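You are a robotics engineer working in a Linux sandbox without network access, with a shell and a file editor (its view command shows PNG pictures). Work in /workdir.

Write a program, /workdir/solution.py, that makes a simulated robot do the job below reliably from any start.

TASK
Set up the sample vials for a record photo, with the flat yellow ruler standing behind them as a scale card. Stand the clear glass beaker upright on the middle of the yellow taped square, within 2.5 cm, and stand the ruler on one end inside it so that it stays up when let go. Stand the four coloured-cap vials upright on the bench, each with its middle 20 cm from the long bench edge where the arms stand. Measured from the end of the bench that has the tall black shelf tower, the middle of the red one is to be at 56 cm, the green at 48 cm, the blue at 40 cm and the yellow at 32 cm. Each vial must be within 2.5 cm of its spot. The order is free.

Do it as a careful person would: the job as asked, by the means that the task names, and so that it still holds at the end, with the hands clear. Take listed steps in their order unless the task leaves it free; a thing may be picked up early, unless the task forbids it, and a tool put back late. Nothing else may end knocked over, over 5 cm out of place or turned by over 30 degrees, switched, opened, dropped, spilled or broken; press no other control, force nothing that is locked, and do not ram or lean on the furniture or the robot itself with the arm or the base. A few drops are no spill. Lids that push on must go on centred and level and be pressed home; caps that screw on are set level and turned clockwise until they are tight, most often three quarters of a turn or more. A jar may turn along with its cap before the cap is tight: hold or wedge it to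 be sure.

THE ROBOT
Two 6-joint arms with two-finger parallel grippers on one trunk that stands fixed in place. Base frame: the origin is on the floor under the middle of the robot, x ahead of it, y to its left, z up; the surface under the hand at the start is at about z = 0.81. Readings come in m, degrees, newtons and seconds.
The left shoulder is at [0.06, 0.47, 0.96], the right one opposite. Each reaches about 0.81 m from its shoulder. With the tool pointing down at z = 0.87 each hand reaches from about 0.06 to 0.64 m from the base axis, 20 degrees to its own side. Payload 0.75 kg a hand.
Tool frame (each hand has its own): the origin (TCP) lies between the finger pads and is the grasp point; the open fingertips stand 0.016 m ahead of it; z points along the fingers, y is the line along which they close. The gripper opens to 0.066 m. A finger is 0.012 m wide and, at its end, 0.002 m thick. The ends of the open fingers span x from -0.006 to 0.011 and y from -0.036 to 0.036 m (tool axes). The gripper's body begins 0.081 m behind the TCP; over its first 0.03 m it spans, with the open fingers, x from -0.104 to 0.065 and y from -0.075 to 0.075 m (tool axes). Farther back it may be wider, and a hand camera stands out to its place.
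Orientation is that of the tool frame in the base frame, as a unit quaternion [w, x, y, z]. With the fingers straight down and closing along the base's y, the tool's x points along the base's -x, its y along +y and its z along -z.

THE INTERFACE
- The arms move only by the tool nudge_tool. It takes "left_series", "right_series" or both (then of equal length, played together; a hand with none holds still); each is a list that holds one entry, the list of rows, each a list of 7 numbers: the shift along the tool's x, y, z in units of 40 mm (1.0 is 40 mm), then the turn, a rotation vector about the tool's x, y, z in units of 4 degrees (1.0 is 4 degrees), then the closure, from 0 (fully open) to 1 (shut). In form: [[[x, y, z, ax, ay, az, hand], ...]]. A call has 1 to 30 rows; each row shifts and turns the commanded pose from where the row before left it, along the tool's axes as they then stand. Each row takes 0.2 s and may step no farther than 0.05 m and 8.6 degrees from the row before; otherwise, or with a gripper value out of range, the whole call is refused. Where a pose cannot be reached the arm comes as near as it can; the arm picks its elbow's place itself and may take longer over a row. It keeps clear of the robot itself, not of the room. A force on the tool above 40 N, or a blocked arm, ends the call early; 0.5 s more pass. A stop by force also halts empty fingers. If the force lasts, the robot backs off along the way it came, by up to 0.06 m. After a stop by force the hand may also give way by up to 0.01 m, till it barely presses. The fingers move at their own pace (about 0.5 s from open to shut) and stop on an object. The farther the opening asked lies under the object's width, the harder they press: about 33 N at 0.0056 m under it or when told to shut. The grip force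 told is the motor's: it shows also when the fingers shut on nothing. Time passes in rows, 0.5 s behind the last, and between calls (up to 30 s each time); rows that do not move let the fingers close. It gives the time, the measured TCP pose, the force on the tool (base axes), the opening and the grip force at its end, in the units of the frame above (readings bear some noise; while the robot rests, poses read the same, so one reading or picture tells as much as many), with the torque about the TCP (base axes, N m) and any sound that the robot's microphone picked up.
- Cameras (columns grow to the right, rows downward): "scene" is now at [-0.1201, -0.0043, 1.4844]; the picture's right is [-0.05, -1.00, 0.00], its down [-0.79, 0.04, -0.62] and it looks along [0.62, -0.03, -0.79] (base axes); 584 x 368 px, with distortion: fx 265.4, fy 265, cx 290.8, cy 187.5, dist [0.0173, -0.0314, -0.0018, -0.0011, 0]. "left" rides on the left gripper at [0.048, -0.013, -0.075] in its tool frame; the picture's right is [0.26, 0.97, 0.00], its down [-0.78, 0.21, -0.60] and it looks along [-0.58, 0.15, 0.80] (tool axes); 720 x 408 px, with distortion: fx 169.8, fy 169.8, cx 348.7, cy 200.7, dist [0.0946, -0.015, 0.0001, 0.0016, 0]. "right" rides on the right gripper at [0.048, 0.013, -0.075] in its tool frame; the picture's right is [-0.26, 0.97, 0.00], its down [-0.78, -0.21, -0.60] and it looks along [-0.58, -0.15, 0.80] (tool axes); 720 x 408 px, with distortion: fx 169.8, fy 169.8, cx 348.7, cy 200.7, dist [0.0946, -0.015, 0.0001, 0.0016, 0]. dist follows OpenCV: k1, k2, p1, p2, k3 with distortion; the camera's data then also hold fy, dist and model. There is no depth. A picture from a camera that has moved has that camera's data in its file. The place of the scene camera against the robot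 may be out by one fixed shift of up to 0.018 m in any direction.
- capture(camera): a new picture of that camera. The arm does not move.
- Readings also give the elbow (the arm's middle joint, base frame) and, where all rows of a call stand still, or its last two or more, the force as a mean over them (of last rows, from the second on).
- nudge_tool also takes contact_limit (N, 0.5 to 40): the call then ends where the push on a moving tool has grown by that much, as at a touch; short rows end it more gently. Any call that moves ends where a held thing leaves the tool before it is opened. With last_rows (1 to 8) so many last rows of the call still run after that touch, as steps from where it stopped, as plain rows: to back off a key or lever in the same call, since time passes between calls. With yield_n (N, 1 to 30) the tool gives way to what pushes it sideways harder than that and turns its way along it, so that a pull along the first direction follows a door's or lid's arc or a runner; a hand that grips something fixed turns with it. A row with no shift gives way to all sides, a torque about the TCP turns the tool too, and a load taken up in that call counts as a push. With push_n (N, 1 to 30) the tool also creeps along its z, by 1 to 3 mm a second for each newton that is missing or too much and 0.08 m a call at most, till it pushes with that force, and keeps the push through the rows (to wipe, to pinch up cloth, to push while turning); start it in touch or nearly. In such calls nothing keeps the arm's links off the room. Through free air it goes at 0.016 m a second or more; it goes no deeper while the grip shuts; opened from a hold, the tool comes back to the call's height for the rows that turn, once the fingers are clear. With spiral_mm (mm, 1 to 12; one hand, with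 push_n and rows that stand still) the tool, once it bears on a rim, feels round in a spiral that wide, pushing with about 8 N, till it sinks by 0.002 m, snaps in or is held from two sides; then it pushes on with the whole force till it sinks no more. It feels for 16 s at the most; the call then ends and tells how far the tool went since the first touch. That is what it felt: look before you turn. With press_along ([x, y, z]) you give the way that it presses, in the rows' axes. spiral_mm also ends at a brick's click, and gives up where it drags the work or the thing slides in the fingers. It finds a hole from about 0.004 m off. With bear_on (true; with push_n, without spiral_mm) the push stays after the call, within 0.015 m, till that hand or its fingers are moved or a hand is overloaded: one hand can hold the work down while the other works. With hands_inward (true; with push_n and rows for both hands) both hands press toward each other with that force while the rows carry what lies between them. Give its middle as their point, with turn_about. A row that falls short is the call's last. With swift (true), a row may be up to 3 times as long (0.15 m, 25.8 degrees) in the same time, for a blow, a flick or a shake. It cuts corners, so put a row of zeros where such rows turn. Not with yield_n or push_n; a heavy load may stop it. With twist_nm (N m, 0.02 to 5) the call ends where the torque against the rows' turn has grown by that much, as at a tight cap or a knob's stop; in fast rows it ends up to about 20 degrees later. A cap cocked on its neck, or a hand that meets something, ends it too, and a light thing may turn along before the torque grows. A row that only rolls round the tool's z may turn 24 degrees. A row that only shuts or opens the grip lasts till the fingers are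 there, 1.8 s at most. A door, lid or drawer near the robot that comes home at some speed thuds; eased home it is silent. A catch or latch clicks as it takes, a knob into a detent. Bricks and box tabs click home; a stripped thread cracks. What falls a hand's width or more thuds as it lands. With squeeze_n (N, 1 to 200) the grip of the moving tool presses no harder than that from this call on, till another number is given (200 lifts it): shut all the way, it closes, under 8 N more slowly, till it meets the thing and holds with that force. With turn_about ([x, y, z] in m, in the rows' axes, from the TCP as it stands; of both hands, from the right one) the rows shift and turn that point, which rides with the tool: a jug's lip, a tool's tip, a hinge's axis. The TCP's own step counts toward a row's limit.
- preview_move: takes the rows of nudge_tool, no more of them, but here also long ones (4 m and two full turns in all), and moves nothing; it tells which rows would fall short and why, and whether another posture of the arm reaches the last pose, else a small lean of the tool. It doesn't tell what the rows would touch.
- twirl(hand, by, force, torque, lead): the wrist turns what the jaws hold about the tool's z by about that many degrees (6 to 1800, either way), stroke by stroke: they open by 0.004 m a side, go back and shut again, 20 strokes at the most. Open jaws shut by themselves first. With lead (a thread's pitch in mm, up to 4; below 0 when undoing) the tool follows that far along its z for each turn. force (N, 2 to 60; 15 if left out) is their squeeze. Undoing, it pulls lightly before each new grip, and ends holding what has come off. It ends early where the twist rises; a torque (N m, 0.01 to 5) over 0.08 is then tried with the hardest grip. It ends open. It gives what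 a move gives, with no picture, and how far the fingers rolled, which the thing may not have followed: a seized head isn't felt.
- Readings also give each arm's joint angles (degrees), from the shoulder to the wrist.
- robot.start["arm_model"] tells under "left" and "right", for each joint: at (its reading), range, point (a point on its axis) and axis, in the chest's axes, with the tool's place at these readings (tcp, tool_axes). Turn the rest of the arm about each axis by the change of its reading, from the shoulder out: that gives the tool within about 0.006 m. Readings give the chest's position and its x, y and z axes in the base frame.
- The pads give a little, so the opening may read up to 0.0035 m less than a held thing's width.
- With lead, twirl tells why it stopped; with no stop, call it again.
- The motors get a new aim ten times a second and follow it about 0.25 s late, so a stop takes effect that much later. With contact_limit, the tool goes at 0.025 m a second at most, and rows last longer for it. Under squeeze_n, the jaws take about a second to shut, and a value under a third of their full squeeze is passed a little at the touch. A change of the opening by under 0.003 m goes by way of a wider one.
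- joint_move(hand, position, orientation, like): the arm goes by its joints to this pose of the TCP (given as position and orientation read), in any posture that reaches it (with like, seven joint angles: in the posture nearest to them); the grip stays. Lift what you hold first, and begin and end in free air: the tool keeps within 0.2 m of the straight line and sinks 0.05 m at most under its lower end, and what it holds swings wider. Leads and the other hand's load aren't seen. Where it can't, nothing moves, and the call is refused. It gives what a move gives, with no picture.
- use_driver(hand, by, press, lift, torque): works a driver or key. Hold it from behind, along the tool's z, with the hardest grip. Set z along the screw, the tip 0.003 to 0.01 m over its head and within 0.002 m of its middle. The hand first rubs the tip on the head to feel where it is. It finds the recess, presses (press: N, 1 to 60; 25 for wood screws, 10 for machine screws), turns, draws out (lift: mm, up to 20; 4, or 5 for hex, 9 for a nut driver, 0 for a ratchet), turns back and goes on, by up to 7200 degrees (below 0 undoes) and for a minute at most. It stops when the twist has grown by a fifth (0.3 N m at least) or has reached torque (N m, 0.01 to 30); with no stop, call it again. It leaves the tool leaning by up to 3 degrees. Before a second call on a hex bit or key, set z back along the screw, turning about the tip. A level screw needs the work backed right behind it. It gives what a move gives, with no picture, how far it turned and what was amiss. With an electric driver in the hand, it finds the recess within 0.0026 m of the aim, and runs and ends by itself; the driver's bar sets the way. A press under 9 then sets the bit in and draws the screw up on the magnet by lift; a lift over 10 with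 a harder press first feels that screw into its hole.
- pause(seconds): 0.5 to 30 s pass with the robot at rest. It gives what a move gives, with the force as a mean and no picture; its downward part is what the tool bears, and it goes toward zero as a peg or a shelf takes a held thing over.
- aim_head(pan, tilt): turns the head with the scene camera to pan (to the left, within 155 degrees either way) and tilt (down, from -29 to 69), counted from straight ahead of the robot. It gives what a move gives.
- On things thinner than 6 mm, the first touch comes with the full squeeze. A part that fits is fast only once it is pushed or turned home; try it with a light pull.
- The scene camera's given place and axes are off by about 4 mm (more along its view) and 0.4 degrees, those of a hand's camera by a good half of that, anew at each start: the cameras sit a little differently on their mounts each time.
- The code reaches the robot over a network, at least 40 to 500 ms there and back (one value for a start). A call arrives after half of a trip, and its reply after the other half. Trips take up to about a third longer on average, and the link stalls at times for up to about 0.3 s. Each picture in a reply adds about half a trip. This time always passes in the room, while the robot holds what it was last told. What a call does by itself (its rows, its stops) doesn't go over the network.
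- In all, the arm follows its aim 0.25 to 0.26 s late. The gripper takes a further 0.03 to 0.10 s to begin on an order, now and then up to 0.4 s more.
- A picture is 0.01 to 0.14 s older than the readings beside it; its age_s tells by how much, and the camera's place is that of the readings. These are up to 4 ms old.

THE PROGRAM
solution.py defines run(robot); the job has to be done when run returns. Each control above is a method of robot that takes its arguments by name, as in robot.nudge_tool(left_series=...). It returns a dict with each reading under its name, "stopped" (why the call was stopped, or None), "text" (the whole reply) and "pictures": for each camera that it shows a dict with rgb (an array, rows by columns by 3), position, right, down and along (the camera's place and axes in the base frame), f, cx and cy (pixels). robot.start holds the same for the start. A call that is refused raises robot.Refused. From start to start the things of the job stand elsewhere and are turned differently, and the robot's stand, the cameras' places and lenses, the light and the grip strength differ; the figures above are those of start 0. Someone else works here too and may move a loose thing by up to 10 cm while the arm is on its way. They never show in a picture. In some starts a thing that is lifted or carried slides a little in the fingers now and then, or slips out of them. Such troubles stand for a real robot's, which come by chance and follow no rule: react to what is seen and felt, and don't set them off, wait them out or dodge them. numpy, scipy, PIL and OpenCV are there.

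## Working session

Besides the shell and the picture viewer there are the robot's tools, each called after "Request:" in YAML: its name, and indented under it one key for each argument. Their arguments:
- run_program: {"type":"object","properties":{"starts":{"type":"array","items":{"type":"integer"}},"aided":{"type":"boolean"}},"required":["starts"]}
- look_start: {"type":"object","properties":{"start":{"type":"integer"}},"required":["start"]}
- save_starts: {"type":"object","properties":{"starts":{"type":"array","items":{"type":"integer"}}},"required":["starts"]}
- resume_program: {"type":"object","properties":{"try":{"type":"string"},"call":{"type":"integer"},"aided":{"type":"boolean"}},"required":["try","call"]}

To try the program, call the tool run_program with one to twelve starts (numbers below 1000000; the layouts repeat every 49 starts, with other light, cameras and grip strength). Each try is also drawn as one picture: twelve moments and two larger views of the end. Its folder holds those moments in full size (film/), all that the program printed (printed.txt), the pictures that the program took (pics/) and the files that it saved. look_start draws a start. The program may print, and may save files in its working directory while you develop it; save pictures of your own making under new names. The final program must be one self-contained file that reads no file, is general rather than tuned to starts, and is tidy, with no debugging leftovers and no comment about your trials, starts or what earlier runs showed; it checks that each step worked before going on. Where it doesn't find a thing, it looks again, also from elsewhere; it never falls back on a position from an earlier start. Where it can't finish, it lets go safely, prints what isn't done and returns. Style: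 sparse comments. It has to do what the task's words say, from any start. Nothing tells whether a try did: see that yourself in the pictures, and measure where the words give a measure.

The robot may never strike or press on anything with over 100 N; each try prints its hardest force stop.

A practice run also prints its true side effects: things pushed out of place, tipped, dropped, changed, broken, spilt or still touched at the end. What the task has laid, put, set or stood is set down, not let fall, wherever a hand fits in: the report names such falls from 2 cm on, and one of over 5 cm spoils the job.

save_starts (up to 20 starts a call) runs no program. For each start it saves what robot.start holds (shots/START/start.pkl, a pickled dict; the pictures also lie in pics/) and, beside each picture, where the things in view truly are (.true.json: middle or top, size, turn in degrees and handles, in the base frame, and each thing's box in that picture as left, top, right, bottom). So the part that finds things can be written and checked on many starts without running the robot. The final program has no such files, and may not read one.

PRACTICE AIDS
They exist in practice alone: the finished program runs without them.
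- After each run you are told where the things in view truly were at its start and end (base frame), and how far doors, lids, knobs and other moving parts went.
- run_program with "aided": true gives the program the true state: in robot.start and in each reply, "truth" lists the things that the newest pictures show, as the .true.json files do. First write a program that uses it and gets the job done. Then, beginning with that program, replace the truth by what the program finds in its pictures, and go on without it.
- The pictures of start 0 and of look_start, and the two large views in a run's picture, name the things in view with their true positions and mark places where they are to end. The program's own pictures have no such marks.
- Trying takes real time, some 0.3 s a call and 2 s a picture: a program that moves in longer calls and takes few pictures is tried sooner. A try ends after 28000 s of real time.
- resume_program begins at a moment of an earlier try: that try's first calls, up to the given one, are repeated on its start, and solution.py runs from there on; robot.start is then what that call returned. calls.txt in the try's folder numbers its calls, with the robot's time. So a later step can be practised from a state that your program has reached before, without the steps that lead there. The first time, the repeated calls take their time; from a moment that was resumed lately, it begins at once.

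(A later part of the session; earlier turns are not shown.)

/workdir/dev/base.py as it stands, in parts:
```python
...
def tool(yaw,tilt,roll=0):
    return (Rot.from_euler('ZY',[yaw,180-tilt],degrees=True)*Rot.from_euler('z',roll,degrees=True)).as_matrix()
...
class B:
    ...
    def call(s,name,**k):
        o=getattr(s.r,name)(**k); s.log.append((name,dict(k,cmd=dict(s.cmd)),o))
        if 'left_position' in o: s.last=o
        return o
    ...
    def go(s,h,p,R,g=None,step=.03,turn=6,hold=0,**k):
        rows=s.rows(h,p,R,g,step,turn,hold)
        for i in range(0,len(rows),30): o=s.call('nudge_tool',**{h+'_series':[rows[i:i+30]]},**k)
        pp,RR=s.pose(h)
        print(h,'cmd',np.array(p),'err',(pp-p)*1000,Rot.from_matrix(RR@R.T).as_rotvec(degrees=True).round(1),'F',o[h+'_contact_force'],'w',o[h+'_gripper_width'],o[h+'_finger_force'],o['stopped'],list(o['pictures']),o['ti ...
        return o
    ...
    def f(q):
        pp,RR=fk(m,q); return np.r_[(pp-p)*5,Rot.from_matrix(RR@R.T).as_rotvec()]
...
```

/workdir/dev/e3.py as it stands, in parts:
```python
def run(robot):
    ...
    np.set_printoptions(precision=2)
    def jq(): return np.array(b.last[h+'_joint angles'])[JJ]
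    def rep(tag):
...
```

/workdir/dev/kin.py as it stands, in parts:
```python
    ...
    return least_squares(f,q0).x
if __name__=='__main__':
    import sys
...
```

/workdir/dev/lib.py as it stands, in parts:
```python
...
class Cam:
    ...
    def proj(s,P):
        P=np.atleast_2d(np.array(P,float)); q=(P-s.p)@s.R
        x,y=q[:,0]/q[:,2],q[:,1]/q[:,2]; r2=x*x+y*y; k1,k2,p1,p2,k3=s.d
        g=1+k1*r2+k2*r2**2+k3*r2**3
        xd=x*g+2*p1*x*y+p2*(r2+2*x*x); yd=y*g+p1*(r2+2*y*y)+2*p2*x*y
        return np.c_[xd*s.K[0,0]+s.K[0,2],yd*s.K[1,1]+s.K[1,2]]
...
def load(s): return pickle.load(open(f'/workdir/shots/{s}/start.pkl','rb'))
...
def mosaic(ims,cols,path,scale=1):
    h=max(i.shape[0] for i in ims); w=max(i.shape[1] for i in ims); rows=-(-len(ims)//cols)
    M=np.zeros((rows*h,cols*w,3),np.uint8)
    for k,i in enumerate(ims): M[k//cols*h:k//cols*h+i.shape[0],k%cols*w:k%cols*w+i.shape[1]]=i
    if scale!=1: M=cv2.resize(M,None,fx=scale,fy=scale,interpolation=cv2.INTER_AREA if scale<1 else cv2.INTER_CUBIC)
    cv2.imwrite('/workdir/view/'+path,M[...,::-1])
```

Request:
run_program:
  starts: [0,1,3,5,7,9,10,11,16,17]
  aided: true

```text
start 0: the program ran to its end; ended at 41 s after 36 calls; force stops 0; side effects: none; picture: runs/006_start0/film.png
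truly, at the start (base frame, m): sample vial middle [0.427, 0.199, 0.833], turned -168.0 degrees; black bench top [0.588, 0.115, 0.81], turned -90.0 degrees; sample vial middle [0.516, 0.15, 0.833], turned -90.0 degrees; lab beaker middle [0.651, -0.142, 0.857], turned 162.0 degrees; yellow taped square top [0.542, -0.06, 0.81], turned -90.0 degrees; ruler middle [0.388, -0.049, 0.811], turned 92.0 degrees; sample vial middle [0.455, -0.294, 0.833], turned 142.0 degrees; sample vial middle [0.501, -0.275, 0.833], turned -61.0 degrees; microplate lid middle [0.608, 0.09, 0.823], turned -90.0 degrees; microplate middle [0.608, 0.09, 0.817], turned -90.0 degrees
truly, at the end (base frame, m): sample vial middle [0.427, 0.199, 0.833], turned -168.0 degrees; black bench top [0.588, 0.115, 0.81], turned -90.0 degrees; sample vial middle [0.516, 0.15, 0.833], turned -90.0 degrees; lab beaker middle [0.651, -0.142, 0.857], turned 162.0 degrees; yellow taped square top [0.542, -0.06, 0.81], turned -90.0 degrees; ruler middle [0.388, -0.049, 0.811], turned 92.0 degrees; sample vial middle [0.455, -0.294, 0.833], turned 142.0 degrees; sample vial middle [0.501, -0.275, 0.833], turned -61.0 degrees; microplate middle [0.615, 0.435, 0.817], turned -89.0 degrees; fifty gram test weight middle [0.616, 0.607, 0.831], turned -90.0 degrees
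truly, parts that move: front clamp jaw slides from -1 (shut) to 3 (open) mm: -1.1 at the start, -1.1 to -1.1 on the way, -1.1 at the end; rear clamp jaw slides from -1 (shut) to 3 (open) mm: -1.1 at the start, -1.1 to -1.1 on the way, -1.1 at the end; clamp valve turns from 0 (shut) to 90 (open) degrees: 0 at the start, 0 to 0 on the way, 0 at the end; air pump switch turns from 0 (shut) to 90 (open) degrees: 0 at the start, 0 to 0 on the way, 0 at the end; emergency stop slides from 0 (shut) to 6 (open) mm: 0 at the start, 0 to 0 on the way, 0 at the end; shaker heat dial turns from -60 (shut) to 60 (open) degrees: -60 at the start, -60 to -60 on the way, -60 at the end

start 1: the program ran to its end; ended at 45 s after 36 calls; force stops 0; side effects: none; picture: runs/006_start1/film.png
truly, at the start (base frame, m): sample vial middle [0.429, 0.205, 0.833], turned -17.0 degrees; black bench top [0.588, 0.165, 0.81], turned -90.0 degrees; sample vial middle [0.518, 0.198, 0.833], turned -54.0 degrees; lab beaker middle [0.576, -0.223, 0.857], turned -51.0 degrees; yellow taped square top [0.542, -0.01, 0.81], turned -90.0 degrees; ruler middle [0.342, 0.014, 0.811], turned 100.0 degrees; sample vial middle [0.407, -0.262, 0.833], turned -69.0 degrees; sample vial middle [0.482, -0.233, 0.833], turned -28.0 degrees; microplate lid middle [0.602, 0.14, 0.823], turned -90.0 degrees; microplate middle [0.602, 0.14, 0.817], turned -90.0 degrees
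truly, at the end (base frame, m): sample vial middle [0.429, 0.205, 0.833], turned -17.0 degrees; black bench top [0.588, 0.165, 0.81], turned -90.0 degrees; sample vial middle [0.518, 0.198, 0.833], turned -54.0 degrees; lab beaker middle [0.576, -0.223, 0.857], turned -51.0 degrees; yellow taped square top [0.542, -0.01, 0.81], turned -90.0 degrees; ruler middle [0.342, 0.014, 0.811], turned 100.0 degrees; sample vial middle [0.407, -0.262, 0.833], turned -69.0 degrees; sample vial middle [0.482, -0.233, 0.833], turned -28.0 degrees; microplate middle [0.61, 0.485, 0.817], turned -88.0 degrees; vial rack middle [0.615, 0.31, 0.824], turned -90.0 degrees
truly, parts that move: clamp valve turns from 0 (shut) to 90 (open) degrees: 0 at the start, 0 to 0 on the way, 0 at the end; air pump switch turns from 0 (shut) to 90 (open) degrees: 0 at the start, 0 to 0 on the way, 0 at the end; emergency stop slides from 0 (shut) to 6 (open) mm: 0 at the start, 0 to 0 on the way, 0 at the end; front clamp jaw slides from -1 (shut) to 3 (open) mm: -1.1 at the start, -1.1 to -1.1 on the way, -1.1 at the end

start 3: the program ran to its end; ended at 54 s after 36 calls; force stops 0; side effects: none; picture: runs/006_start3/film.png
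truly, at the start (base frame, m): sample vial middle [0.472, 0.241, 0.833], turned 31.0 degrees; black bench top [0.638, 0.165, 0.81], turned -90.0 degrees; sample vial middle [0.554, 0.215, 0.833], turned 8.0 degrees; lab beaker middle [0.699, -0.184, 0.857], turned -77.0 degrees; yellow taped square top [0.592, -0.01, 0.81], turned -90.0 degrees; ruler middle [0.38, -0.007, 0.811], turned -83.0 degrees; sample vial middle [0.453, -0.269, 0.833], turned -53.0 degrees; sample vial middle [0.525, -0.264, 0.833], turned -60.0 degrees; hundred gram test weight middle [0.657, 0.692, 0.835], turned -90.0 degrees; fifty gram test weight middle [0.657, 0.657, 0.831], turned -90.0 degrees; twenty gram test weight middle [0.657, 0.626, 0.827], turned -90.0 degrees; test weight stand middle [0.657, 0.66, 0.818], turned -90.0 degrees
truly, at the end (base frame, m): sample vial middle [0.472, 0.241, 0.833], turned 31.0 degrees; black bench top [0.638, 0.165, 0.81], turned -90.0 degrees; sample vial middle [0.554, 0.215, 0.833], turned 8.0 degrees; lab beaker middle [0.699, -0.184, 0.857], turned -77.0 degrees; yellow taped square top [0.592, -0.01, 0.81], turned -90.0 degrees; ruler middle [0.38, -0.007, 0.811], turned -83.0 degrees; sample vial middle [0.453, -0.269, 0.833], turned -53.0 degrees; sample vial middle [0.525, -0.264, 0.833], turned -60.0 degrees
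truly, parts that move: front clamp jaw slides from -1 (shut) to 3 (open) mm: -1.1 at the start, -1.1 to -1.1 on the way, -1.1 at the end; rear clamp jaw slides from -1 (shut) to 3 (open) mm: -1.1 at the start, -1.1 to -1.1 on the way, -1.1 at the end; clamp valve turns from 0 (shut) to 90 (open) degrees: 0 at the start, 0 to 0 on the way, 0 at the end; air pump switch turns from 0 (shut) to 90 (open) degrees: 0 at the start, 0 to 0 on the way, 0 at the end; emergency stop slides from 0 (shut) to 6 (open) mm: 0 at the start, 0 to 0 on the way, 0 at the end; shaker heat dial turns from -60 (shut) to 60 (open) degrees: -60 at the start, -60 to -60 on the way, -60 at the end

start 5: the program ran to its end; ended at 44 s after 36 calls; force stops 0; side effects: none; picture: runs/006_start5/film.png
truly, at the start (base frame, m): sample vial middle [0.399, 0.301, 0.833], turned -89.0 degrees; black bench top [0.588, 0.265, 0.81], turned -90.0 degrees; sample vial middle [0.483, 0.277, 0.833], turned -168.0 degrees; lab beaker middle [0.579, -0.147, 0.857], turned -131.0 degrees; yellow taped square top [0.542, 0.09, 0.81], turned -90.0 degrees; ruler middle [0.33, 0.094, 0.811], turned 85.0 degrees; sample vial middle [0.396, -0.155, 0.833], turned -166.0 degrees; sample vial middle [0.458, -0.157, 0.833], turned -140.0 degrees; microplate lid middle [0.588, 0.24, 0.823], turned -90.0 degrees
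truly, at the end (base frame, m): sample vial middle [0.399, 0.301, 0.833], turned -89.0 degrees; black bench top [0.588, 0.265, 0.81], turned -90.0 degrees; sample vial middle [0.483, 0.277, 0.833], turned -168.0 degrees; lab beaker middle [0.579, -0.147, 0.857], turned -131.0 degrees; yellow taped square top [0.542, 0.09, 0.81], turned -90.0 degrees; ruler middle [0.33, 0.094, 0.811], turned 85.0 degrees; sample vial middle [0.396, -0.155, 0.833], turned -166.0 degrees; sample vial middle [0.458, -0.157, 0.833], turned -140.0 degrees; vial rack middle [0.601, 0.41, 0.824], turned -90.0 degrees; microplate middle [0.596, 0.585, 0.817], turned -88.0 degrees
truly, parts that move: clamp valve turns from 0 (shut) to 90 (open) degrees: 0 at the start, 0 to 0 on the way, 0 at the end; front clamp jaw slides from -1 (shut) to 3 (open) mm: -1.1 at the start, -1.1 to -1.1 on the way, -1.1 at the end; emergency stop slides from 0 (shut) to 6 (open) mm: 0 at the start, 0 to 0 on the way, 0 at the end; air pump switch turns from 0 (shut) to 90 (open) degrees: 0 at the start, 0 to 0 on the way, 0 at the end

start 7: the program ran to its end; ended at 40 s after 36 calls; force stops 0; side effects: none; picture: runs/006_start7/film.png
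truly, at the start (base frame, m): sample vial middle [0.379, 0.201, 0.833], turned 93.0 degrees; black bench top [0.588, 0.165, 0.81], turned -90.0 degrees; sample vial middle [0.445, 0.21, 0.833], turned -135.0 degrees; lab beaker middle [0.623, -0.271, 0.857], turned 0.0 degrees; yellow taped square top [0.542, -0.01, 0.81], turned -90.0 degrees; ruler middle [0.305, 0.013, 0.811], turned 108.0 degrees; sample vial middle [0.361, -0.282, 0.833], turned 168.0 degrees; sample vial middle [0.45, -0.279, 0.833], turned -43.0 degrees; microplate lid middle [0.542, 0.102, 0.823], turned -90.0 degrees; microplate middle [0.542, 0.102, 0.817], turned -90.0 degrees; vial rack middle [0.555, 0.272, 0.824], turned -90.0 degrees
truly, at the end (base frame, m): sample vial middle [0.379, 0.201, 0.833], turned 93.0 degrees; black bench top [0.588, 0.165, 0.81], turned -90.0 degrees; sample vial middle [0.445, 0.21, 0.833], turned -135.0 degrees; lab beaker middle [0.623, -0.271, 0.857], turned 0.0 degrees; yellow taped square top [0.542, -0.01, 0.81], turned -90.0 degrees; ruler middle [0.305, 0.013, 0.811], turned 108.0 degrees; sample vial middle [0.361, -0.282, 0.833], turned 168.0 degrees; sample vial middle [0.45, -0.279, 0.833], turned -43.0 degrees; microplate middle [0.55, 0.447, 0.817], turned -88.0 degrees; fifty gram test weight middle [0.55, 0.619, 0.831], turned -90.0 degrees; vial rack middle [0.555, 0.272, 0.824], turned -90.0 degrees; test weight stand middle [0.55, 0.622, 0.818], turned -90.0 degrees; hundred gram test weight middle [0.55, 0.654, 0.835], turned -90.0 degrees
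truly, parts that move: clamp valve turns from 0 (shut) to 90 (open) degrees: 0 at the start, 0 to 0 on the way, 0 at the end; air pump switch turns from 0 (shut) to 90 (open) degrees: 0 at the start, 0 to 0 on the way, 0 at the end; emergency stop slides from 0 (shut) to 6 (open) mm: 0 at the start, 0 to 0 on the way, 0 at the end; front clamp jaw slides from -1 (shut) to 3 (open) mm: -1.1 at the start, -1.1 to -1.1 on the way, -1.1 at the end

start 9: the program ran to its end; ended at 37 s after 36 calls; force stops 0; side effects: none; picture: runs/006_start9/film.png
truly, at the start (base frame, m): sample vial middle [0.412, 0.223, 0.833], turned -15.0 degrees; black bench top [0.588, 0.165, 0.81], turned -90.0 degrees; sample vial middle [0.464, 0.208, 0.833], turned -66.0 degrees; lab beaker middle [0.493, -0.164, 0.857], turned 83.0 degrees; yellow taped square top [0.542, -0.01, 0.81], turned -90.0 degrees; ruler middle [0.341, -0.008, 0.811], turned -107.0 degrees; sample vial middle [0.402, -0.254, 0.833], turned -3.0 degrees; sample vial middle [0.485, -0.276, 0.833], turned -23.0 degrees; microplate lid middle [0.571, 0.14, 0.823], turned -90.0 degrees; microplate middle [0.571, 0.14, 0.817], turned -90.0 degrees
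truly, at the end (base frame, m): sample vial middle [0.412, 0.223, 0.833], turned -15.0 degrees; black bench top [0.588, 0.165, 0.81], turned -90.0 degrees; sample vial middle [0.464, 0.208, 0.833], turned -66.0 degrees; lab beaker middle [0.493, -0.164, 0.857], turned 83.0 degrees; yellow taped square top [0.542, -0.01, 0.81], turned -90.0 degrees; ruler middle [0.341, -0.008, 0.811], turned -107.0 degrees; sample vial middle [0.402, -0.254, 0.833], turned -3.0 degrees; sample vial middle [0.485, -0.276, 0.833], turned -23.0 degrees; microplate middle [0.579, 0.485, 0.817], turned -88.0 degrees; vial rack middle [0.584, 0.31, 0.824], turned -90.0 degrees; twenty gram test weight middle [0.579, 0.626, 0.827], turned -90.0 degrees; fifty gram test weight middle [0.579, 0.657, 0.831], turned -90.0 degrees
truly, parts that move: clamp valve turns from 0 (shut) to 90 (open) degrees: 0 at the start, 0 to 0 on the way, 0 at the end; air pump switch turns from 0 (shut) to 90 (open) degrees: 0 at the start, 0 to 0 on the way, 0 at the end; emergency stop slides from 0 (shut) to 6 (open) mm: 0 at the start, 0 to 0 on the way, 0 at the end; front clamp jaw slides from -1 (shut) to 3 (open) mm: -1.1 at the start, -1.1 to -1.1 on the way, -1.1 at the end

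start 10: the program ran to its end; ended at 38 s after 36 calls; force stops 0; side effects: none; picture: runs/006_start10/film.png
truly, at the start (base frame, m): sample vial middle [0.386, 0.19, 0.833], turned -63.0 degrees; black bench top [0.588, 0.165, 0.81], turned -90.0 degrees; sample vial middle [0.467, 0.155, 0.833], turned -49.0 degrees; lab beaker middle [0.553, -0.153, 0.857], turned -179.0 degrees; yellow taped square top [0.542, -0.01, 0.81], turned -90.0 degrees; ruler middle [0.321, 0.059, 0.811], turned 92.0 degrees; sample vial middle [0.367, -0.282, 0.833], turned -25.0 degrees; sample vial middle [0.434, -0.265, 0.833], turned 99.0 degrees; microplate lid middle [0.542, 0.104, 0.823], turned -90.0 degrees; microplate middle [0.542, 0.104, 0.817], turned -90.0 degrees; vial rack middle [0.555, 0.274, 0.824], turned -90.0 degrees
truly, at the end (base frame, m): sample vial middle [0.386, 0.19, 0.833], turned -63.0 degrees; black bench top [0.588, 0.165, 0.81], turned -90.0 degrees; sample vial middle [0.467, 0.155, 0.833], turned -49.0 degrees; lab beaker middle [0.553, -0.153, 0.857], turned -179.0 degrees; yellow taped square top [0.542, -0.01, 0.81], turned -90.0 degrees; ruler middle [0.321, 0.059, 0.811], turned 92.0 degrees; sample vial middle [0.367, -0.282, 0.833], turned -25.0 degrees; sample vial middle [0.434, -0.265, 0.833], turned 99.0 degrees; microplate middle [0.55, 0.449, 0.817], turned -88.0 degrees; fifty gram test weight middle [0.55, 0.621, 0.831], turned -90.0 degrees; vial rack middle [0.555, 0.274, 0.824], turned -90.0 degrees; test weight stand middle [0.55, 0.624, 0.818], turned -90.0 degrees; hundred gram test weight middle [0.55, 0.656, 0.835], turned -90.0 degrees
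truly, parts that move: clamp valve turns from 0 (shut) to 90 (open) degrees: 0 at the start, 0 to 0 on the way, 0 at the end; front clamp jaw slides from -1 (shut) to 3 (open) mm: -1.1 at the start, -1.1 to -1.1 on the way, -1.1 at the end; emergency stop slides from 0 (shut) to 6 (open) mm: 0 at the start, 0 to 0 on the way, 0 at the end

start 11: the program ran to its end; ended at 52 s after 36 calls; force stops 0; side effects: none; picture: runs/006_start11/film.png
truly, at the start (base frame, m): sample vial middle [0.427, 0.046, 0.833], turned 111.0 degrees; black bench top [0.588, 0.015, 0.81], turned -90.0 degrees; sample vial middle [0.496, 0.038, 0.833], turned 172.0 degrees; lab beaker middle [0.707, -0.234, 0.857], turned 55.0 degrees; yellow taped square top [0.542, -0.16, 0.81], turned -90.0 degrees; ruler middle [0.336, -0.241, 0.811], turned -85.0 degrees; sample vial middle [0.404, -0.378, 0.833], turned 61.0 degrees; sample vial middle [0.486, -0.378, 0.833], turned 44.0 degrees
truly, at the end (base frame, m): sample vial middle [0.427, 0.046, 0.833], turned 111.0 degrees; black bench top [0.588, 0.015, 0.81], turned -90.0 degrees; sample vial middle [0.496, 0.038, 0.833], turned 172.0 degrees; lab beaker middle [0.707, -0.234, 0.857], turned 55.0 degrees; yellow taped square top [0.542, -0.16, 0.81], turned -90.0 degrees; ruler middle [0.336, -0.241, 0.811], turned -85.0 degrees; sample vial middle [0.404, -0.378, 0.833], turned 61.0 degrees; sample vial middle [0.486, -0.378, 0.833], turned 44.0 degrees; fifty gram test weight middle [0.612, 0.507, 0.831], turned -90.0 degrees; hundred gram test weight middle [0.612, 0.542, 0.835], turned -90.0 degrees; test weight stand middle [0.612, 0.51, 0.818], turned -90.0 degrees; microplate middle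 [0.612, 0.335, 0.817], turned -88.0 degrees
truly, parts that move: front clamp jaw slides from -1 (shut) to 3 (open) mm: -1.1 at the start, -1.1 to -1.1 on the way, -1.1 at the end; rear clamp jaw slides from -1 (shut) to 3 (open) mm: -1.1 at the start, -1.1 to -1.1 on the way, -1.1 at the end; clamp valve turns from 0 (shut) to 90 (open) degrees: 0 at the start, 0 to 0 on the way, 0 at the end; air pump switch turns from 0 (shut) to 90 (open) degrees: 0 at the start, 0 to 0 on the way, 0 at the end; emergency stop slides from 0 (shut) to 6 (open) mm: 0 at the start, 0 to 0 on the way, 0 at the end

start 16: the program ran to its end; ended at 38 s after 36 calls; force stops 0; side effects: none; picture: runs/006_start16/film.png
truly, at the start (base frame, m): sample vial middle [0.391, 0.291, 0.833], turned -92.0 degrees; black bench top [0.588, 0.215, 0.81], turned -90.0 degrees; sample vial middle [0.476, 0.267, 0.833], turned -78.0 degrees; lab beaker middle [0.519, -0.027, 0.857], turned 124.0 degrees; yellow taped square top [0.542, 0.04, 0.81], turned -90.0 degrees; ruler middle [0.318, 0.029, 0.811], turned -63.0 degrees; sample vial middle [0.364, -0.141, 0.833], turned -29.0 degrees; sample vial middle [0.444, -0.163, 0.833], turned -139.0 degrees; microplate lid middle [0.569, 0.19, 0.823], turned -90.0 degrees; microplate middle [0.569, 0.19, 0.817], turned -90.0 degrees
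truly, at the end (base frame, m): sample vial middle [0.391, 0.291, 0.833], turned -92.0 degrees; black bench top [0.588, 0.215, 0.81], turned -90.0 degrees; sample vial middle [0.476, 0.267, 0.833], turned -78.0 degrees; lab beaker middle [0.519, -0.027, 0.857], turned 124.0 degrees; yellow taped square top [0.542, 0.04, 0.81], turned -90.0 degrees; ruler middle [0.318, 0.029, 0.811], turned -63.0 degrees; sample vial middle [0.364, -0.141, 0.833], turned -29.0 degrees; sample vial middle [0.444, -0.163, 0.833], turned -139.0 degrees; vial rack middle [0.582, 0.36, 0.824], turned -90.0 degrees; microplate middle [0.577, 0.535, 0.817], turned -88.0 degrees
truly, parts that move: front clamp jaw slides from -1 (shut) to 3 (open) mm: -1.1 at the start, -1.1 to -1.1 on the way, -1.1 at the end; clamp valve turns from 0 (shut) to 90 (open) degrees: 0 at the start, 0 to 0 on the way, 0 at the end; air pump switch turns from 0 (shut) to 90 (open) degrees: 0 at the start, 0 to 0 on the way, 0 at the end; emergency stop slides from 0 (shut) to 6 (open) mm: 0 at the start, 0 to 0 on the way, 0 at the end

start 17: the program ran to its end; ended at 44 s after 36 calls; force stops 0; side effects: none; picture: runs/006_start17/film.png
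truly, at the start (base frame, m): sample vial middle [0.339, 0.297, 0.833], turned 32.0 degrees; black bench top [0.588, 0.215, 0.81], turned -90.0 degrees; sample vial middle [0.413, 0.265, 0.833], turned 156.0 degrees; lab beaker middle [0.629, -0.122, 0.857], turned 159.0 degrees; yellow taped square top [0.542, 0.04, 0.81], turned -90.0 degrees; ruler middle [0.288, 0.083, 0.811], turned 82.0 degrees; sample vial middle [0.341, -0.191, 0.833], turned 56.0 degrees; sample vial middle [0.382, -0.192, 0.833], turned -135.0 degrees; microplate lid middle [0.513, 0.19, 0.823], turned -90.0 degrees; microplate middle [0.513, 0.19, 0.817], turned -90.0 degrees; vial rack middle [0.526, 0.36, 0.824], turned -90.0 degrees
truly, at the end (base frame, m): sample vial middle [0.339, 0.297, 0.833], turned 32.0 degrees; black bench top [0.588, 0.215, 0.81], turned -90.0 degrees; sample vial middle [0.413, 0.265, 0.833], turned 156.0 degrees; lab beaker middle [0.629, -0.122, 0.857], turned 159.0 degrees; yellow taped square top [0.542, 0.04, 0.81], turned -90.0 degrees; ruler middle [0.288, 0.083, 0.811], turned 82.0 degrees; sample vial middle [0.341, -0.191, 0.833], turned 56.0 degrees; sample vial middle [0.382, -0.192, 0.833], turned -135.0 degrees; vial rack middle [0.526, 0.36, 0.824], turned -90.0 degrees; microplate middle [0.521, 0.535, 0.817], turned -88.0 degrees; microplate lid middle [0.513, 0.19, 0.823], turned -90.0 degrees; microplate middle [0.513, 0.19, 0.817], turned -90.0 degrees; test weight stand middle [0.521, 0.71, 0.818], turned -90.0 degrees
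truly, parts that move: front clamp jaw slides from -1 (shut) to 3 (open) mm: -1.1 at the start, -1.1 to -1.1 on the way, -1.1 at the end; clamp valve turns from 0 (shut) to 90 (open) degrees: 0 at the start, 0 to 0 on the way, 0 at the end; air pump switch turns from 0 (shut) to 90 (open) degrees: 0 at the start, 0 to 0 on the way, 0 at the end; emergency stop slides from 0 (shut) to 6 (open) mm: 0 at the start, 0 to 0 on the way, 0 at the end
```

```bash
cd /workdir/dev; python3 - <<'E'
from lib import *
ims=[]
for s in (11,5):
    L=pickle.load(open(f'../runs/006_start{s}/log.pkl','rb'))
    C=[o['pictures'][k['camera']]['rgb'] for n,k,o in L if n=='capture']
    ims+=[C[i] for i in ((1,2,3,5) if s==11 else (0,1,5,7))]
mosaic(ims,2,'m.png',.9)
E
```

```text
(no output)
```

View /workdir/view/m.png

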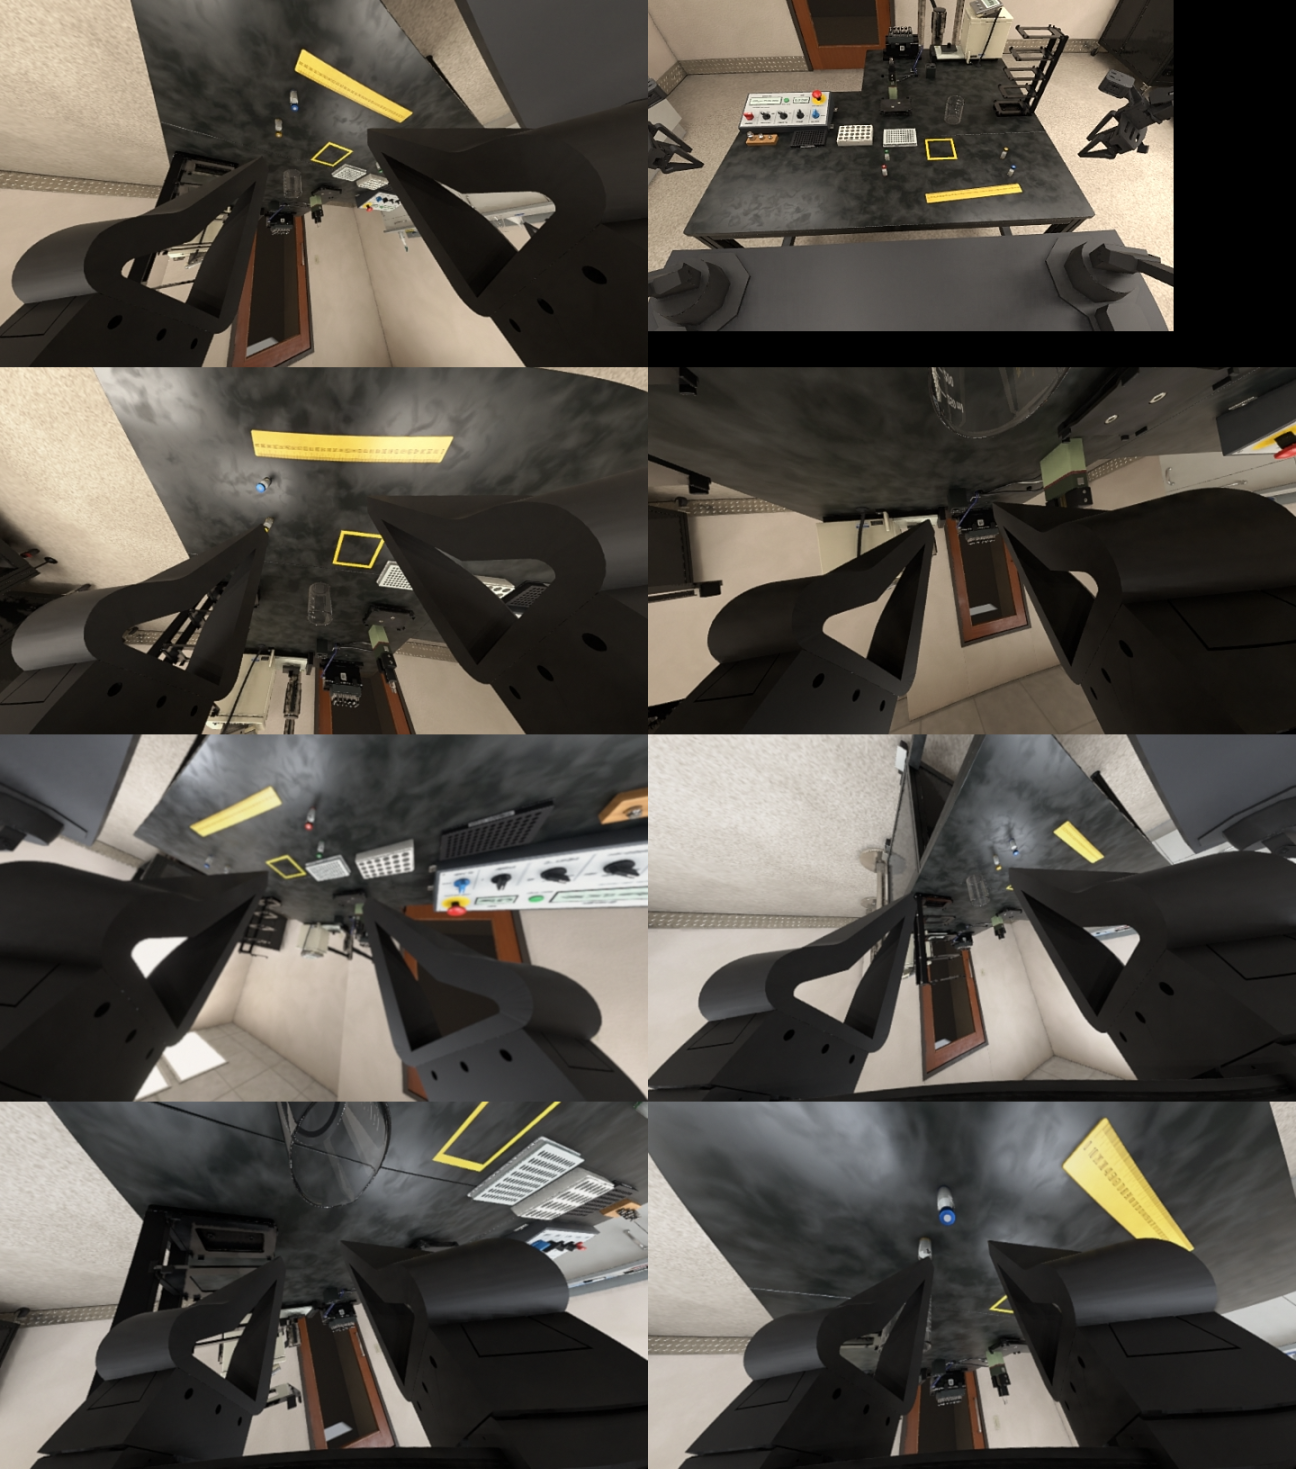

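```bash
cd /workdir/dev; python3 - <<'E'
from lib import *
np.set_printoptions(precision=1,suppress=True)
ims=[]
for s in range(20):
    st=load(s); m=st['arm_model']['right']; p=st['pictures']['right']; R=np.array(m['tool_axes']).T
    c=Cam(p); loc=R.T@(c.p-st['right_position'])
    if s<6: print(s,loc*1000,(R.T@c.R[:,2]*100),p['cx'],p['cy'],p['dist'],p['rgb'].shape)
    im=(255*(p['rgb']/255.)**.6).astype(np.uint8); im=cv2.resize(im[135:200,275:425],None,fx=2.4,fy=2.4,interpolation=cv2.INTER_CUBIC)
    for P in ([.005,-.033,.016],[-.005,-.033,.016],[.005,.033,.016],[-.005,.033,.016]):
        u,v=c.proj(np.array(st['right_position'])+R@P)[0]; cv2.circle(im,(int((u-274.5)*2.4),int((v-134.5)*2.4)),1,(255,0,0),-1)
    ims.append(im)
mosaic(ims,4,'m.png')
E
```

```text
0 [ 46.7  12.7 -75.6] [-57.7 -15.2  80.3] 348.7 200.7 [ 0.1 -0.   0.   0.   0. ] (408, 720, 3)
1 [ 48.4  11.9 -75.1] [-57.7 -15.3  80.2] 348.7 200.7 [ 0.1 -0.   0.   0.   0. ] (408, 720, 3)
2 [ 47.   13.6 -75.2] [-57.7 -15.3  80.2] 348.7 200.7 [ 0.1 -0.   0.   0.   0. ] (408, 720, 3)
3 [ 47.7  11.4 -75.2] [-57.7 -15.3  80.3] 348.7 200.7 [ 0.1 -0.   0.   0.   0. ] (408, 720, 3)
4 [ 48.7  12.6 -75.7] [-57.7 -15.2  80.2] 348.7 200.7 [ 0.1 -0.   0.   0.   0. ] (408, 720, 3)
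5 [ 46.9  12.  -75.1] [-57.7 -15.3  80.2] 348.7 200.7 [ 0.1 -0.   0.   0.   0. ] (408, 720, 3)
```

View /workdir/view/m.png

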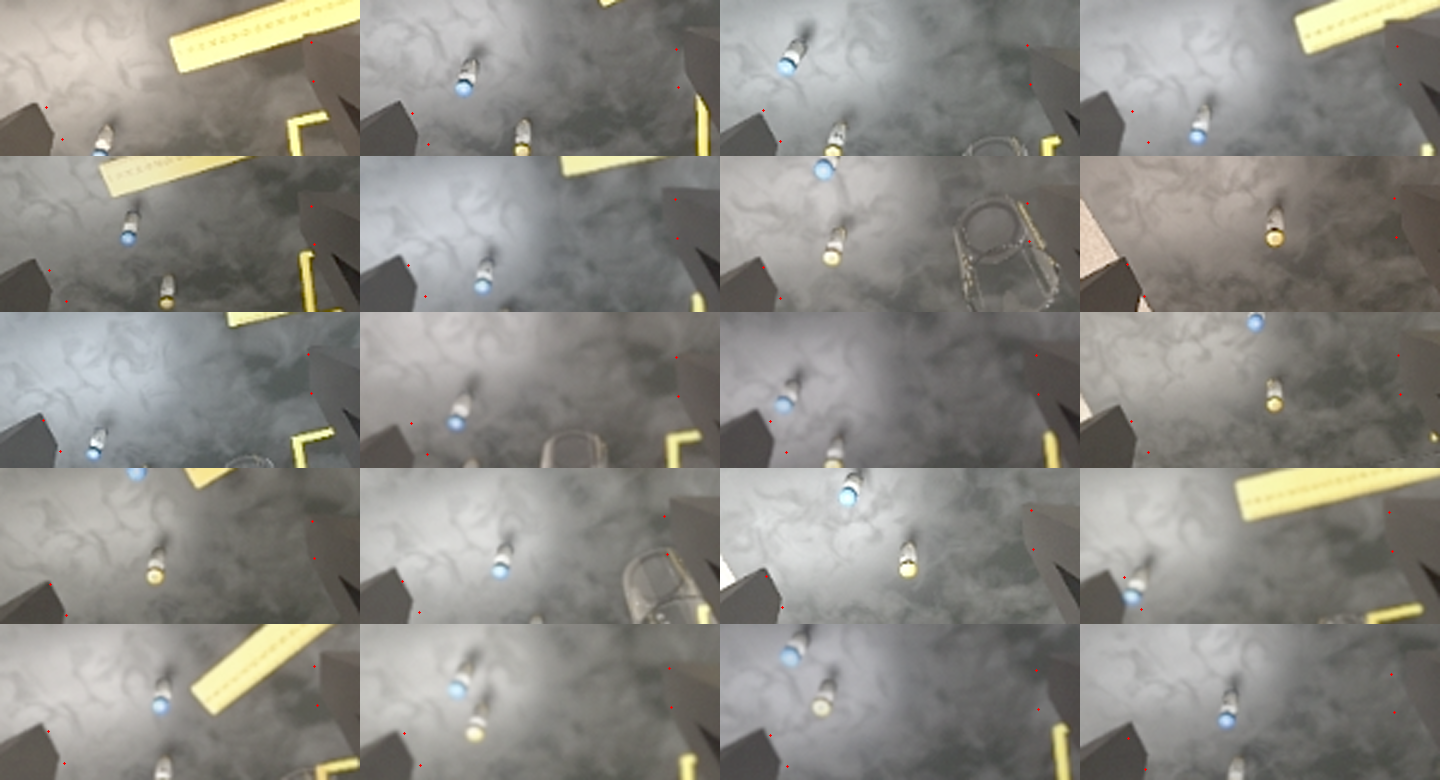

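```bash
mkdir -p /workdir/src; cd /workdir/src; cat > a_base.py <<'E'
"""Sets up four sample vials and a ruler standing in a beaker for a record photo.

One filter estimates the things on the bench together with the errors of the cameras and
the arms. Every grasp is aimed from fresh pictures, and every result is looked at again.
"""
import itertools

import cv2
import numpy as np
from scipy.spatial.transform import Rotation

BENCH_Z = 0.81
ROW_FROM_EDGE = 0.20
ROW_FROM_END = {"red": 0.56, "green": 0.48, "blue": 0.40, "yellow": 0.32}

VIAL_H, VIAL_R, CAP_R, CAP_AT = 0.046, 0.0075, 0.0068, 0.0445
BEAKER_H, BEAKER_R = 0.095, 0.034
RULER_L, RULER_W, RULER_T = 0.312, 0.034, 0.003
TAPE_OUTER, TAPE_INNER = 0.053, 0.045
HUES = {"red": (0, 20), "yellow": (47, 19), "green": (138, 35), "blue": (213, 25)}

HANDS = ("left", "right")
OPEN, TIP = 0.066, 0.016
# Finger sections in the tool frame: z, x from, x to, then y from, y to beyond the pad.
FINGER = np.array([[0.016, -0.0055, 0.005, 0.0, 0.002],
                   [-0.040, -0.017, 0.016, 0.005, 0.023],
                   [-0.055, -0.022, 0.023, 0.006, 0.027],
                   [-0.081, -0.022, 0.018, 0.007, 0.028]])
UP = np.array([0.0, 0.0, 1.0])


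class Trouble(Exception):
    """A step did not go as planned."""


def unit(v):
    return v / np.maximum(np.linalg.norm(v, axis=-1, keepdims=True), 1e-12)


def turn(vector):
    return cv2.Rodrigues(np.array(vector, float))[0]


def turn_of(matrix):
    return Rotation.from_matrix(matrix).as_rotvec()


def heading(yaw):
    return np.stack([np.cos(yaw), np.sin(yaw), np.zeros_like(yaw, float)], -1)


def on_bench(xy, height=0.0):
    xy = np.asarray(xy, float)[..., :2]
    return np.concatenate([xy, np.full(xy.shape[:-1] + (1,), BENCH_Z + height)], -1)


def wrap(angle, period=2 * np.pi):
    return (angle + period / 2) % period - period / 2


def tool_axes(yaw, tilt):
    """The tool leaning from straight down by tilt, toward yaw; its fingers close level."""
    return turn(UP * yaw) @ turn([0, np.pi - tilt, 0])


def ruler_axes(state):
    return turn(UP * state[3]) @ turn([0, state[4], 0]) @ turn([state[5], 0, 0])


def rounded_square(half):
    return np.linspace(-half, half, 2)


class Arm:
    """Kinematics of one arm, in radians and the base frame."""

    JOINTS = [0, 1, 3, 4, 5, 6]

    def __init__(self, model, chest):
        pick = lambda key: np.array(model[key], float)[self.JOINTS]
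        self.zero, self.range = np.radians(pick("at")), np.radians(pick("range"))
        self.axes, self.points = unit(pick("axis")), pick("point") + chest
        self.tcp = np.array(model["tcp"]) + chest
        self.tool = Rotation.from_matrix(np.array(model["tool_axes"]).T).as_matrix()
        self.shoulder = self.points[1]
        self.wrist_back = np.linalg.norm(self.tcp - self.points[4])

    def chain(self, q):
        R, t, axes, points = np.eye(3), np.zeros(3), [], []
        for axis, point, angle in zip(self.axes, self.points, q - self.zero):
            axes.append(R @ axis)
            points.append(R @ point + t)
            R = R @ turn(axis * angle)
            t = points[-1] - R @ point
        return R @ self.tcp + t, R @ self.tool, np.array(axes), np.array(points)

    def pose(self, q):
        return self.chain(q)[:2]

    def jacobian(self, q):
        p, _, axes, points = self.chain(q)
        return np.vstack([np.cross(axes, p - points).T, axes.T])

    def solve(self, p, R, q):
        q = np.array(q, float)
        for _ in range(40):
            here, now, axes, points = self.chain(q)
            error = np.r_[p - here, 0.2 * turn_of(R @ now.T)]
            if np.linalg.norm(error) < 2e-5:
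                break
            J = np.vstack([np.cross(axes, here - points).T, 0.2 * axes.T])
            step = np.linalg.solve(J.T @ J + 2e-5 * np.eye(6), J.T @ error)
            q += step / max(1.0, np.abs(step).max() / 0.3)
        return q

    def azimuth(self, p):
        return np.arctan2(p[1] - self.shoulder[1], p[0] - self.shoulder[0])

    def stretch(self, p, R):
        return np.linalg.norm(p - self.wrist_back * R[:, 2] - self.shoulder)


class Picture:
    """A white-balanced picture with its lens; position and axes are the best known pose."""

    def __init__(self, camera, data):
        self.camera = camera
        self.position = self.read_position = np.array(data["position"], float)
        axes = np.array([data["right"], data["down"], data["along"]], float).T
        self.axes = self.read_axes = Rotation.from_matrix(axes).as_matrix()
        self.f = np.array([data["f"], data.get("fy", data["f"])], float)
        self.centre = np.array([data["cx"], data["cy"]], float)
        self.dist = np.array(data.get("dist", np.zeros(5)), float)
        rgb = np.asarray(data["rgb"], np.float32)
        self.size = np.array(rgb.shape[1::-1])
        self.hidden = np.zeros(rgb.shape[:2], np.float32)
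        self.widest = np.linalg.norm(self.rays([[0, 0], self.size], np.eye(3))[:, :2], axis=1).max()

        grey = rgb.mean(2)
        low, high = np.percentile(grey, [15, 60])
        cast = np.median(rgb[(grey >= low) & (grey <= high)], axis=0) + 1.0
        rgb = rgb * (cast.mean() / cast)
        self.light = np.log(rgb.mean(2) + 12.0)
        rgb = cv2.GaussianBlur(rgb, (0, 0), 0.6)
        hue = cv2.cvtColor(rgb, cv2.COLOR_RGB2HSV)[..., 0]
        chroma, value = rgb.max(2) - rgb.min(2), rgb.max(2)
        self.tint, self.vivid = {}, {}
        for name, (middle, half) in HUES.items():
            fits = np.clip(3.0 - 3.0 * np.abs(wrap(hue - middle, 360.0)) / half + 0.75, 0, 1)
            self.tint[name] = (chroma * fits).astype(np.float32)
            self.vivid[name] = self.tint[name] / (value + 50.0)
        self.cache = {}

    def project(self, points, pose=None):
        position, axes = pose or (self.position, self.axes)
        local = (points - position) @ axes
        depth = np.maximum(local[..., 2], 1e-6)
        x, y = local[..., 0] / depth, local[..., 1] / depth
        r2 = x * x + y * y
        beyond = r2 > 1.2 * self.widest ** 2
        r2 = np.where(beyond, 0.0, r2)
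        k1, k2, p1, p2, k3 = self.dist
        gain = 1 + r2 * (k1 + r2 * (k2 + r2 * k3))
        bent = np.stack([x * gain + 2 * p1 * x * y + p2 * (r2 + 2 * x * x),
                         y * gain + 2 * p2 * x * y + p1 * (r2 + 2 * y * y)], -1)
        return np.where(beyond[..., None], -1e4, bent * self.f + self.centre)

    def rays(self, pixels, axes=None):
        flat = ((np.array(pixels, float) - self.centre) / self.f).reshape(-1, 1, 2)
        flat = cv2.undistortPointsIter(flat, np.eye(3), self.dist, None, None, (3, 50, 1e-8))
        return np.c_[flat[:, 0], np.ones(len(flat))] @ (self.axes if axes is None else axes).T

    def at_height(self, pixel, height):
        ray = self.rays([pixel])[0]
        return self.position + ray * (BENCH_Z + height - self.position[2]) / min(ray[2], -1e-3)

    def sample(self, image, pixels, outside=0.0):
        flat = np.asarray(pixels, np.float32).reshape(-1, 2)
        grid = np.resize(flat, (len(flat) // 1024 + 1, 1024, 2))
        values = cv2.remap(image, grid, None, cv2.INTER_LINEAR, borderValue=(outside,) * 4)
        return values.reshape((-1,) + image.shape[2:])[:len(flat)].reshape(
            np.shape(pixels)[:-1] + image.shape[2:])

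    def shows(self, pixels, margin=3):
        inside = ((pixels > margin) & (pixels < self.size - 1 - margin)).all(-1)
        return inside & (self.sample(self.hidden, pixels) < 0.5)

    def hide(self, points):
        pixels = self.project(points)
        pixels = pixels[pixels[:, 0] > -5e3]
        if len(pixels) > 2:
            hull = cv2.convexHull(pixels.round().astype(np.int32))
            cv2.fillConvexPoly(self.hidden, hull, 1.0)
            cv2.polylines(self.hidden, [hull], True, 1.0, 7)

    def normals(self, points, along, outward=None):
        """Unit normals in the picture of lines through the points."""
        pixels = self.project(points)
        tangent = unit(self.project(points + 1e-4 * along) - pixels)
        normal = np.stack([-tangent[..., 1], tangent[..., 0]], -1)
        if outward is not None:
            out = self.project(points + 1e-4 * outward) - pixels
            normal *= np.sign((normal * out).sum(-1, keepdims=True))
        return normal

    def pixel_size(self, points):
        """Pixels per metre at the points, across the line of sight."""
        sight = unit(points - self.position)
        first = unit(np.cross(sight, self.axes[:, 1]))
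        steps = [self.project(points + 1e-3 * way) - self.project(points)
                 for way in (first, np.cross(sight, first))]
        return np.sqrt(np.abs(np.linalg.det(np.stack(steps, -1)))) / 1e-3

    def blobs(self, colour):
        """Rows of column, row, diameter and vividness of the round patches of a cap colour."""
        if colour not in self.cache:
            tint, vivid = self.tint[colour], self.vivid[colour]
            crest = cv2.dilate(tint, np.ones((7, 7), np.uint8))
            mask = (vivid > 0.085) & (tint > 0.45 * crest)
            count, labels, stats, _ = cv2.connectedComponentsWithStats(mask.astype(np.uint8))
            found = []
            for label in range(1, count):
                left, top, width, height, area = stats[label]
                if area < 3 or max(width, height) > 70:
                    continue
                box = np.s_[top:top + height, left:left + width]
                rows, columns = np.nonzero(labels[box] == label)
                weight = tint[box][rows, columns]
                vividness = np.percentile(vivid[box][rows, columns], 80)
                middle = np.array([columns @ weight, rows @ weight]) / weight.sum()
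                if area > 30:
                    shape = cv2.moments(cv2.convexHull(np.c_[columns, rows].astype(np.int32)))
                    if shape["m00"] > 15:
                        middle = np.array([shape["m10"], shape["m01"]]) / shape["m00"]
                        area = shape["m00"] + width + height
                if vividness > 0.12 and max(width, height) < 2.2 * np.sqrt(area) + 1:
                    found.append([*(middle + [left, top]), np.sqrt(area * 4 / np.pi), vividness])
            self.cache[colour] = np.array(found).reshape(-1, 4)
        return self.cache[colour]

    def grain(self):
        """Direction of the fine edges at each pixel as a doubled angle, saturating in strength."""
        if "grain" not in self.cache:
            light = cv2.GaussianBlur(self.light, (0, 0), 0.6)
            gx, gy = (cv2.Scharr(light, cv2.CV_32F, k, 1 - k) for k in (1, 0))
            tensor = cv2.GaussianBlur(np.dstack([gx * gx - gy * gy, 2 * gx * gy, gx * gx + gy * gy]),
                                      (0, 0), 0.9)
            floor = 6.0 * np.median(tensor[..., 2][self.hidden < 0.5][::7])
            self.cache["grain"] = tensor[..., :2] / (tensor[..., 2:] + floor) * (1 - self.hidden[..., None])
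        return self.cache["grain"]

    def edginess(self, points, along):
        normal = self.normals(points, along)
        grain = self.sample(self.grain(), self.project(points))
        return (grain[..., 0] * (normal[..., 0] ** 2 - normal[..., 1] ** 2)
                + grain[..., 1] * 2 * normal[..., 0] * normal[..., 1])


class Belief:
    """A Gaussian over named blocks of numbers."""

    def __init__(self):
        self.mean, self.cov, self.index = np.zeros(0), np.zeros((0, 0)), {}

    def __getitem__(self, name):
        return self.mean[self.index[name]]

    def reset(self, name, mean, spread):
        if name not in self.index:
            self.index[name] = len(self.mean) + np.arange(len(mean))
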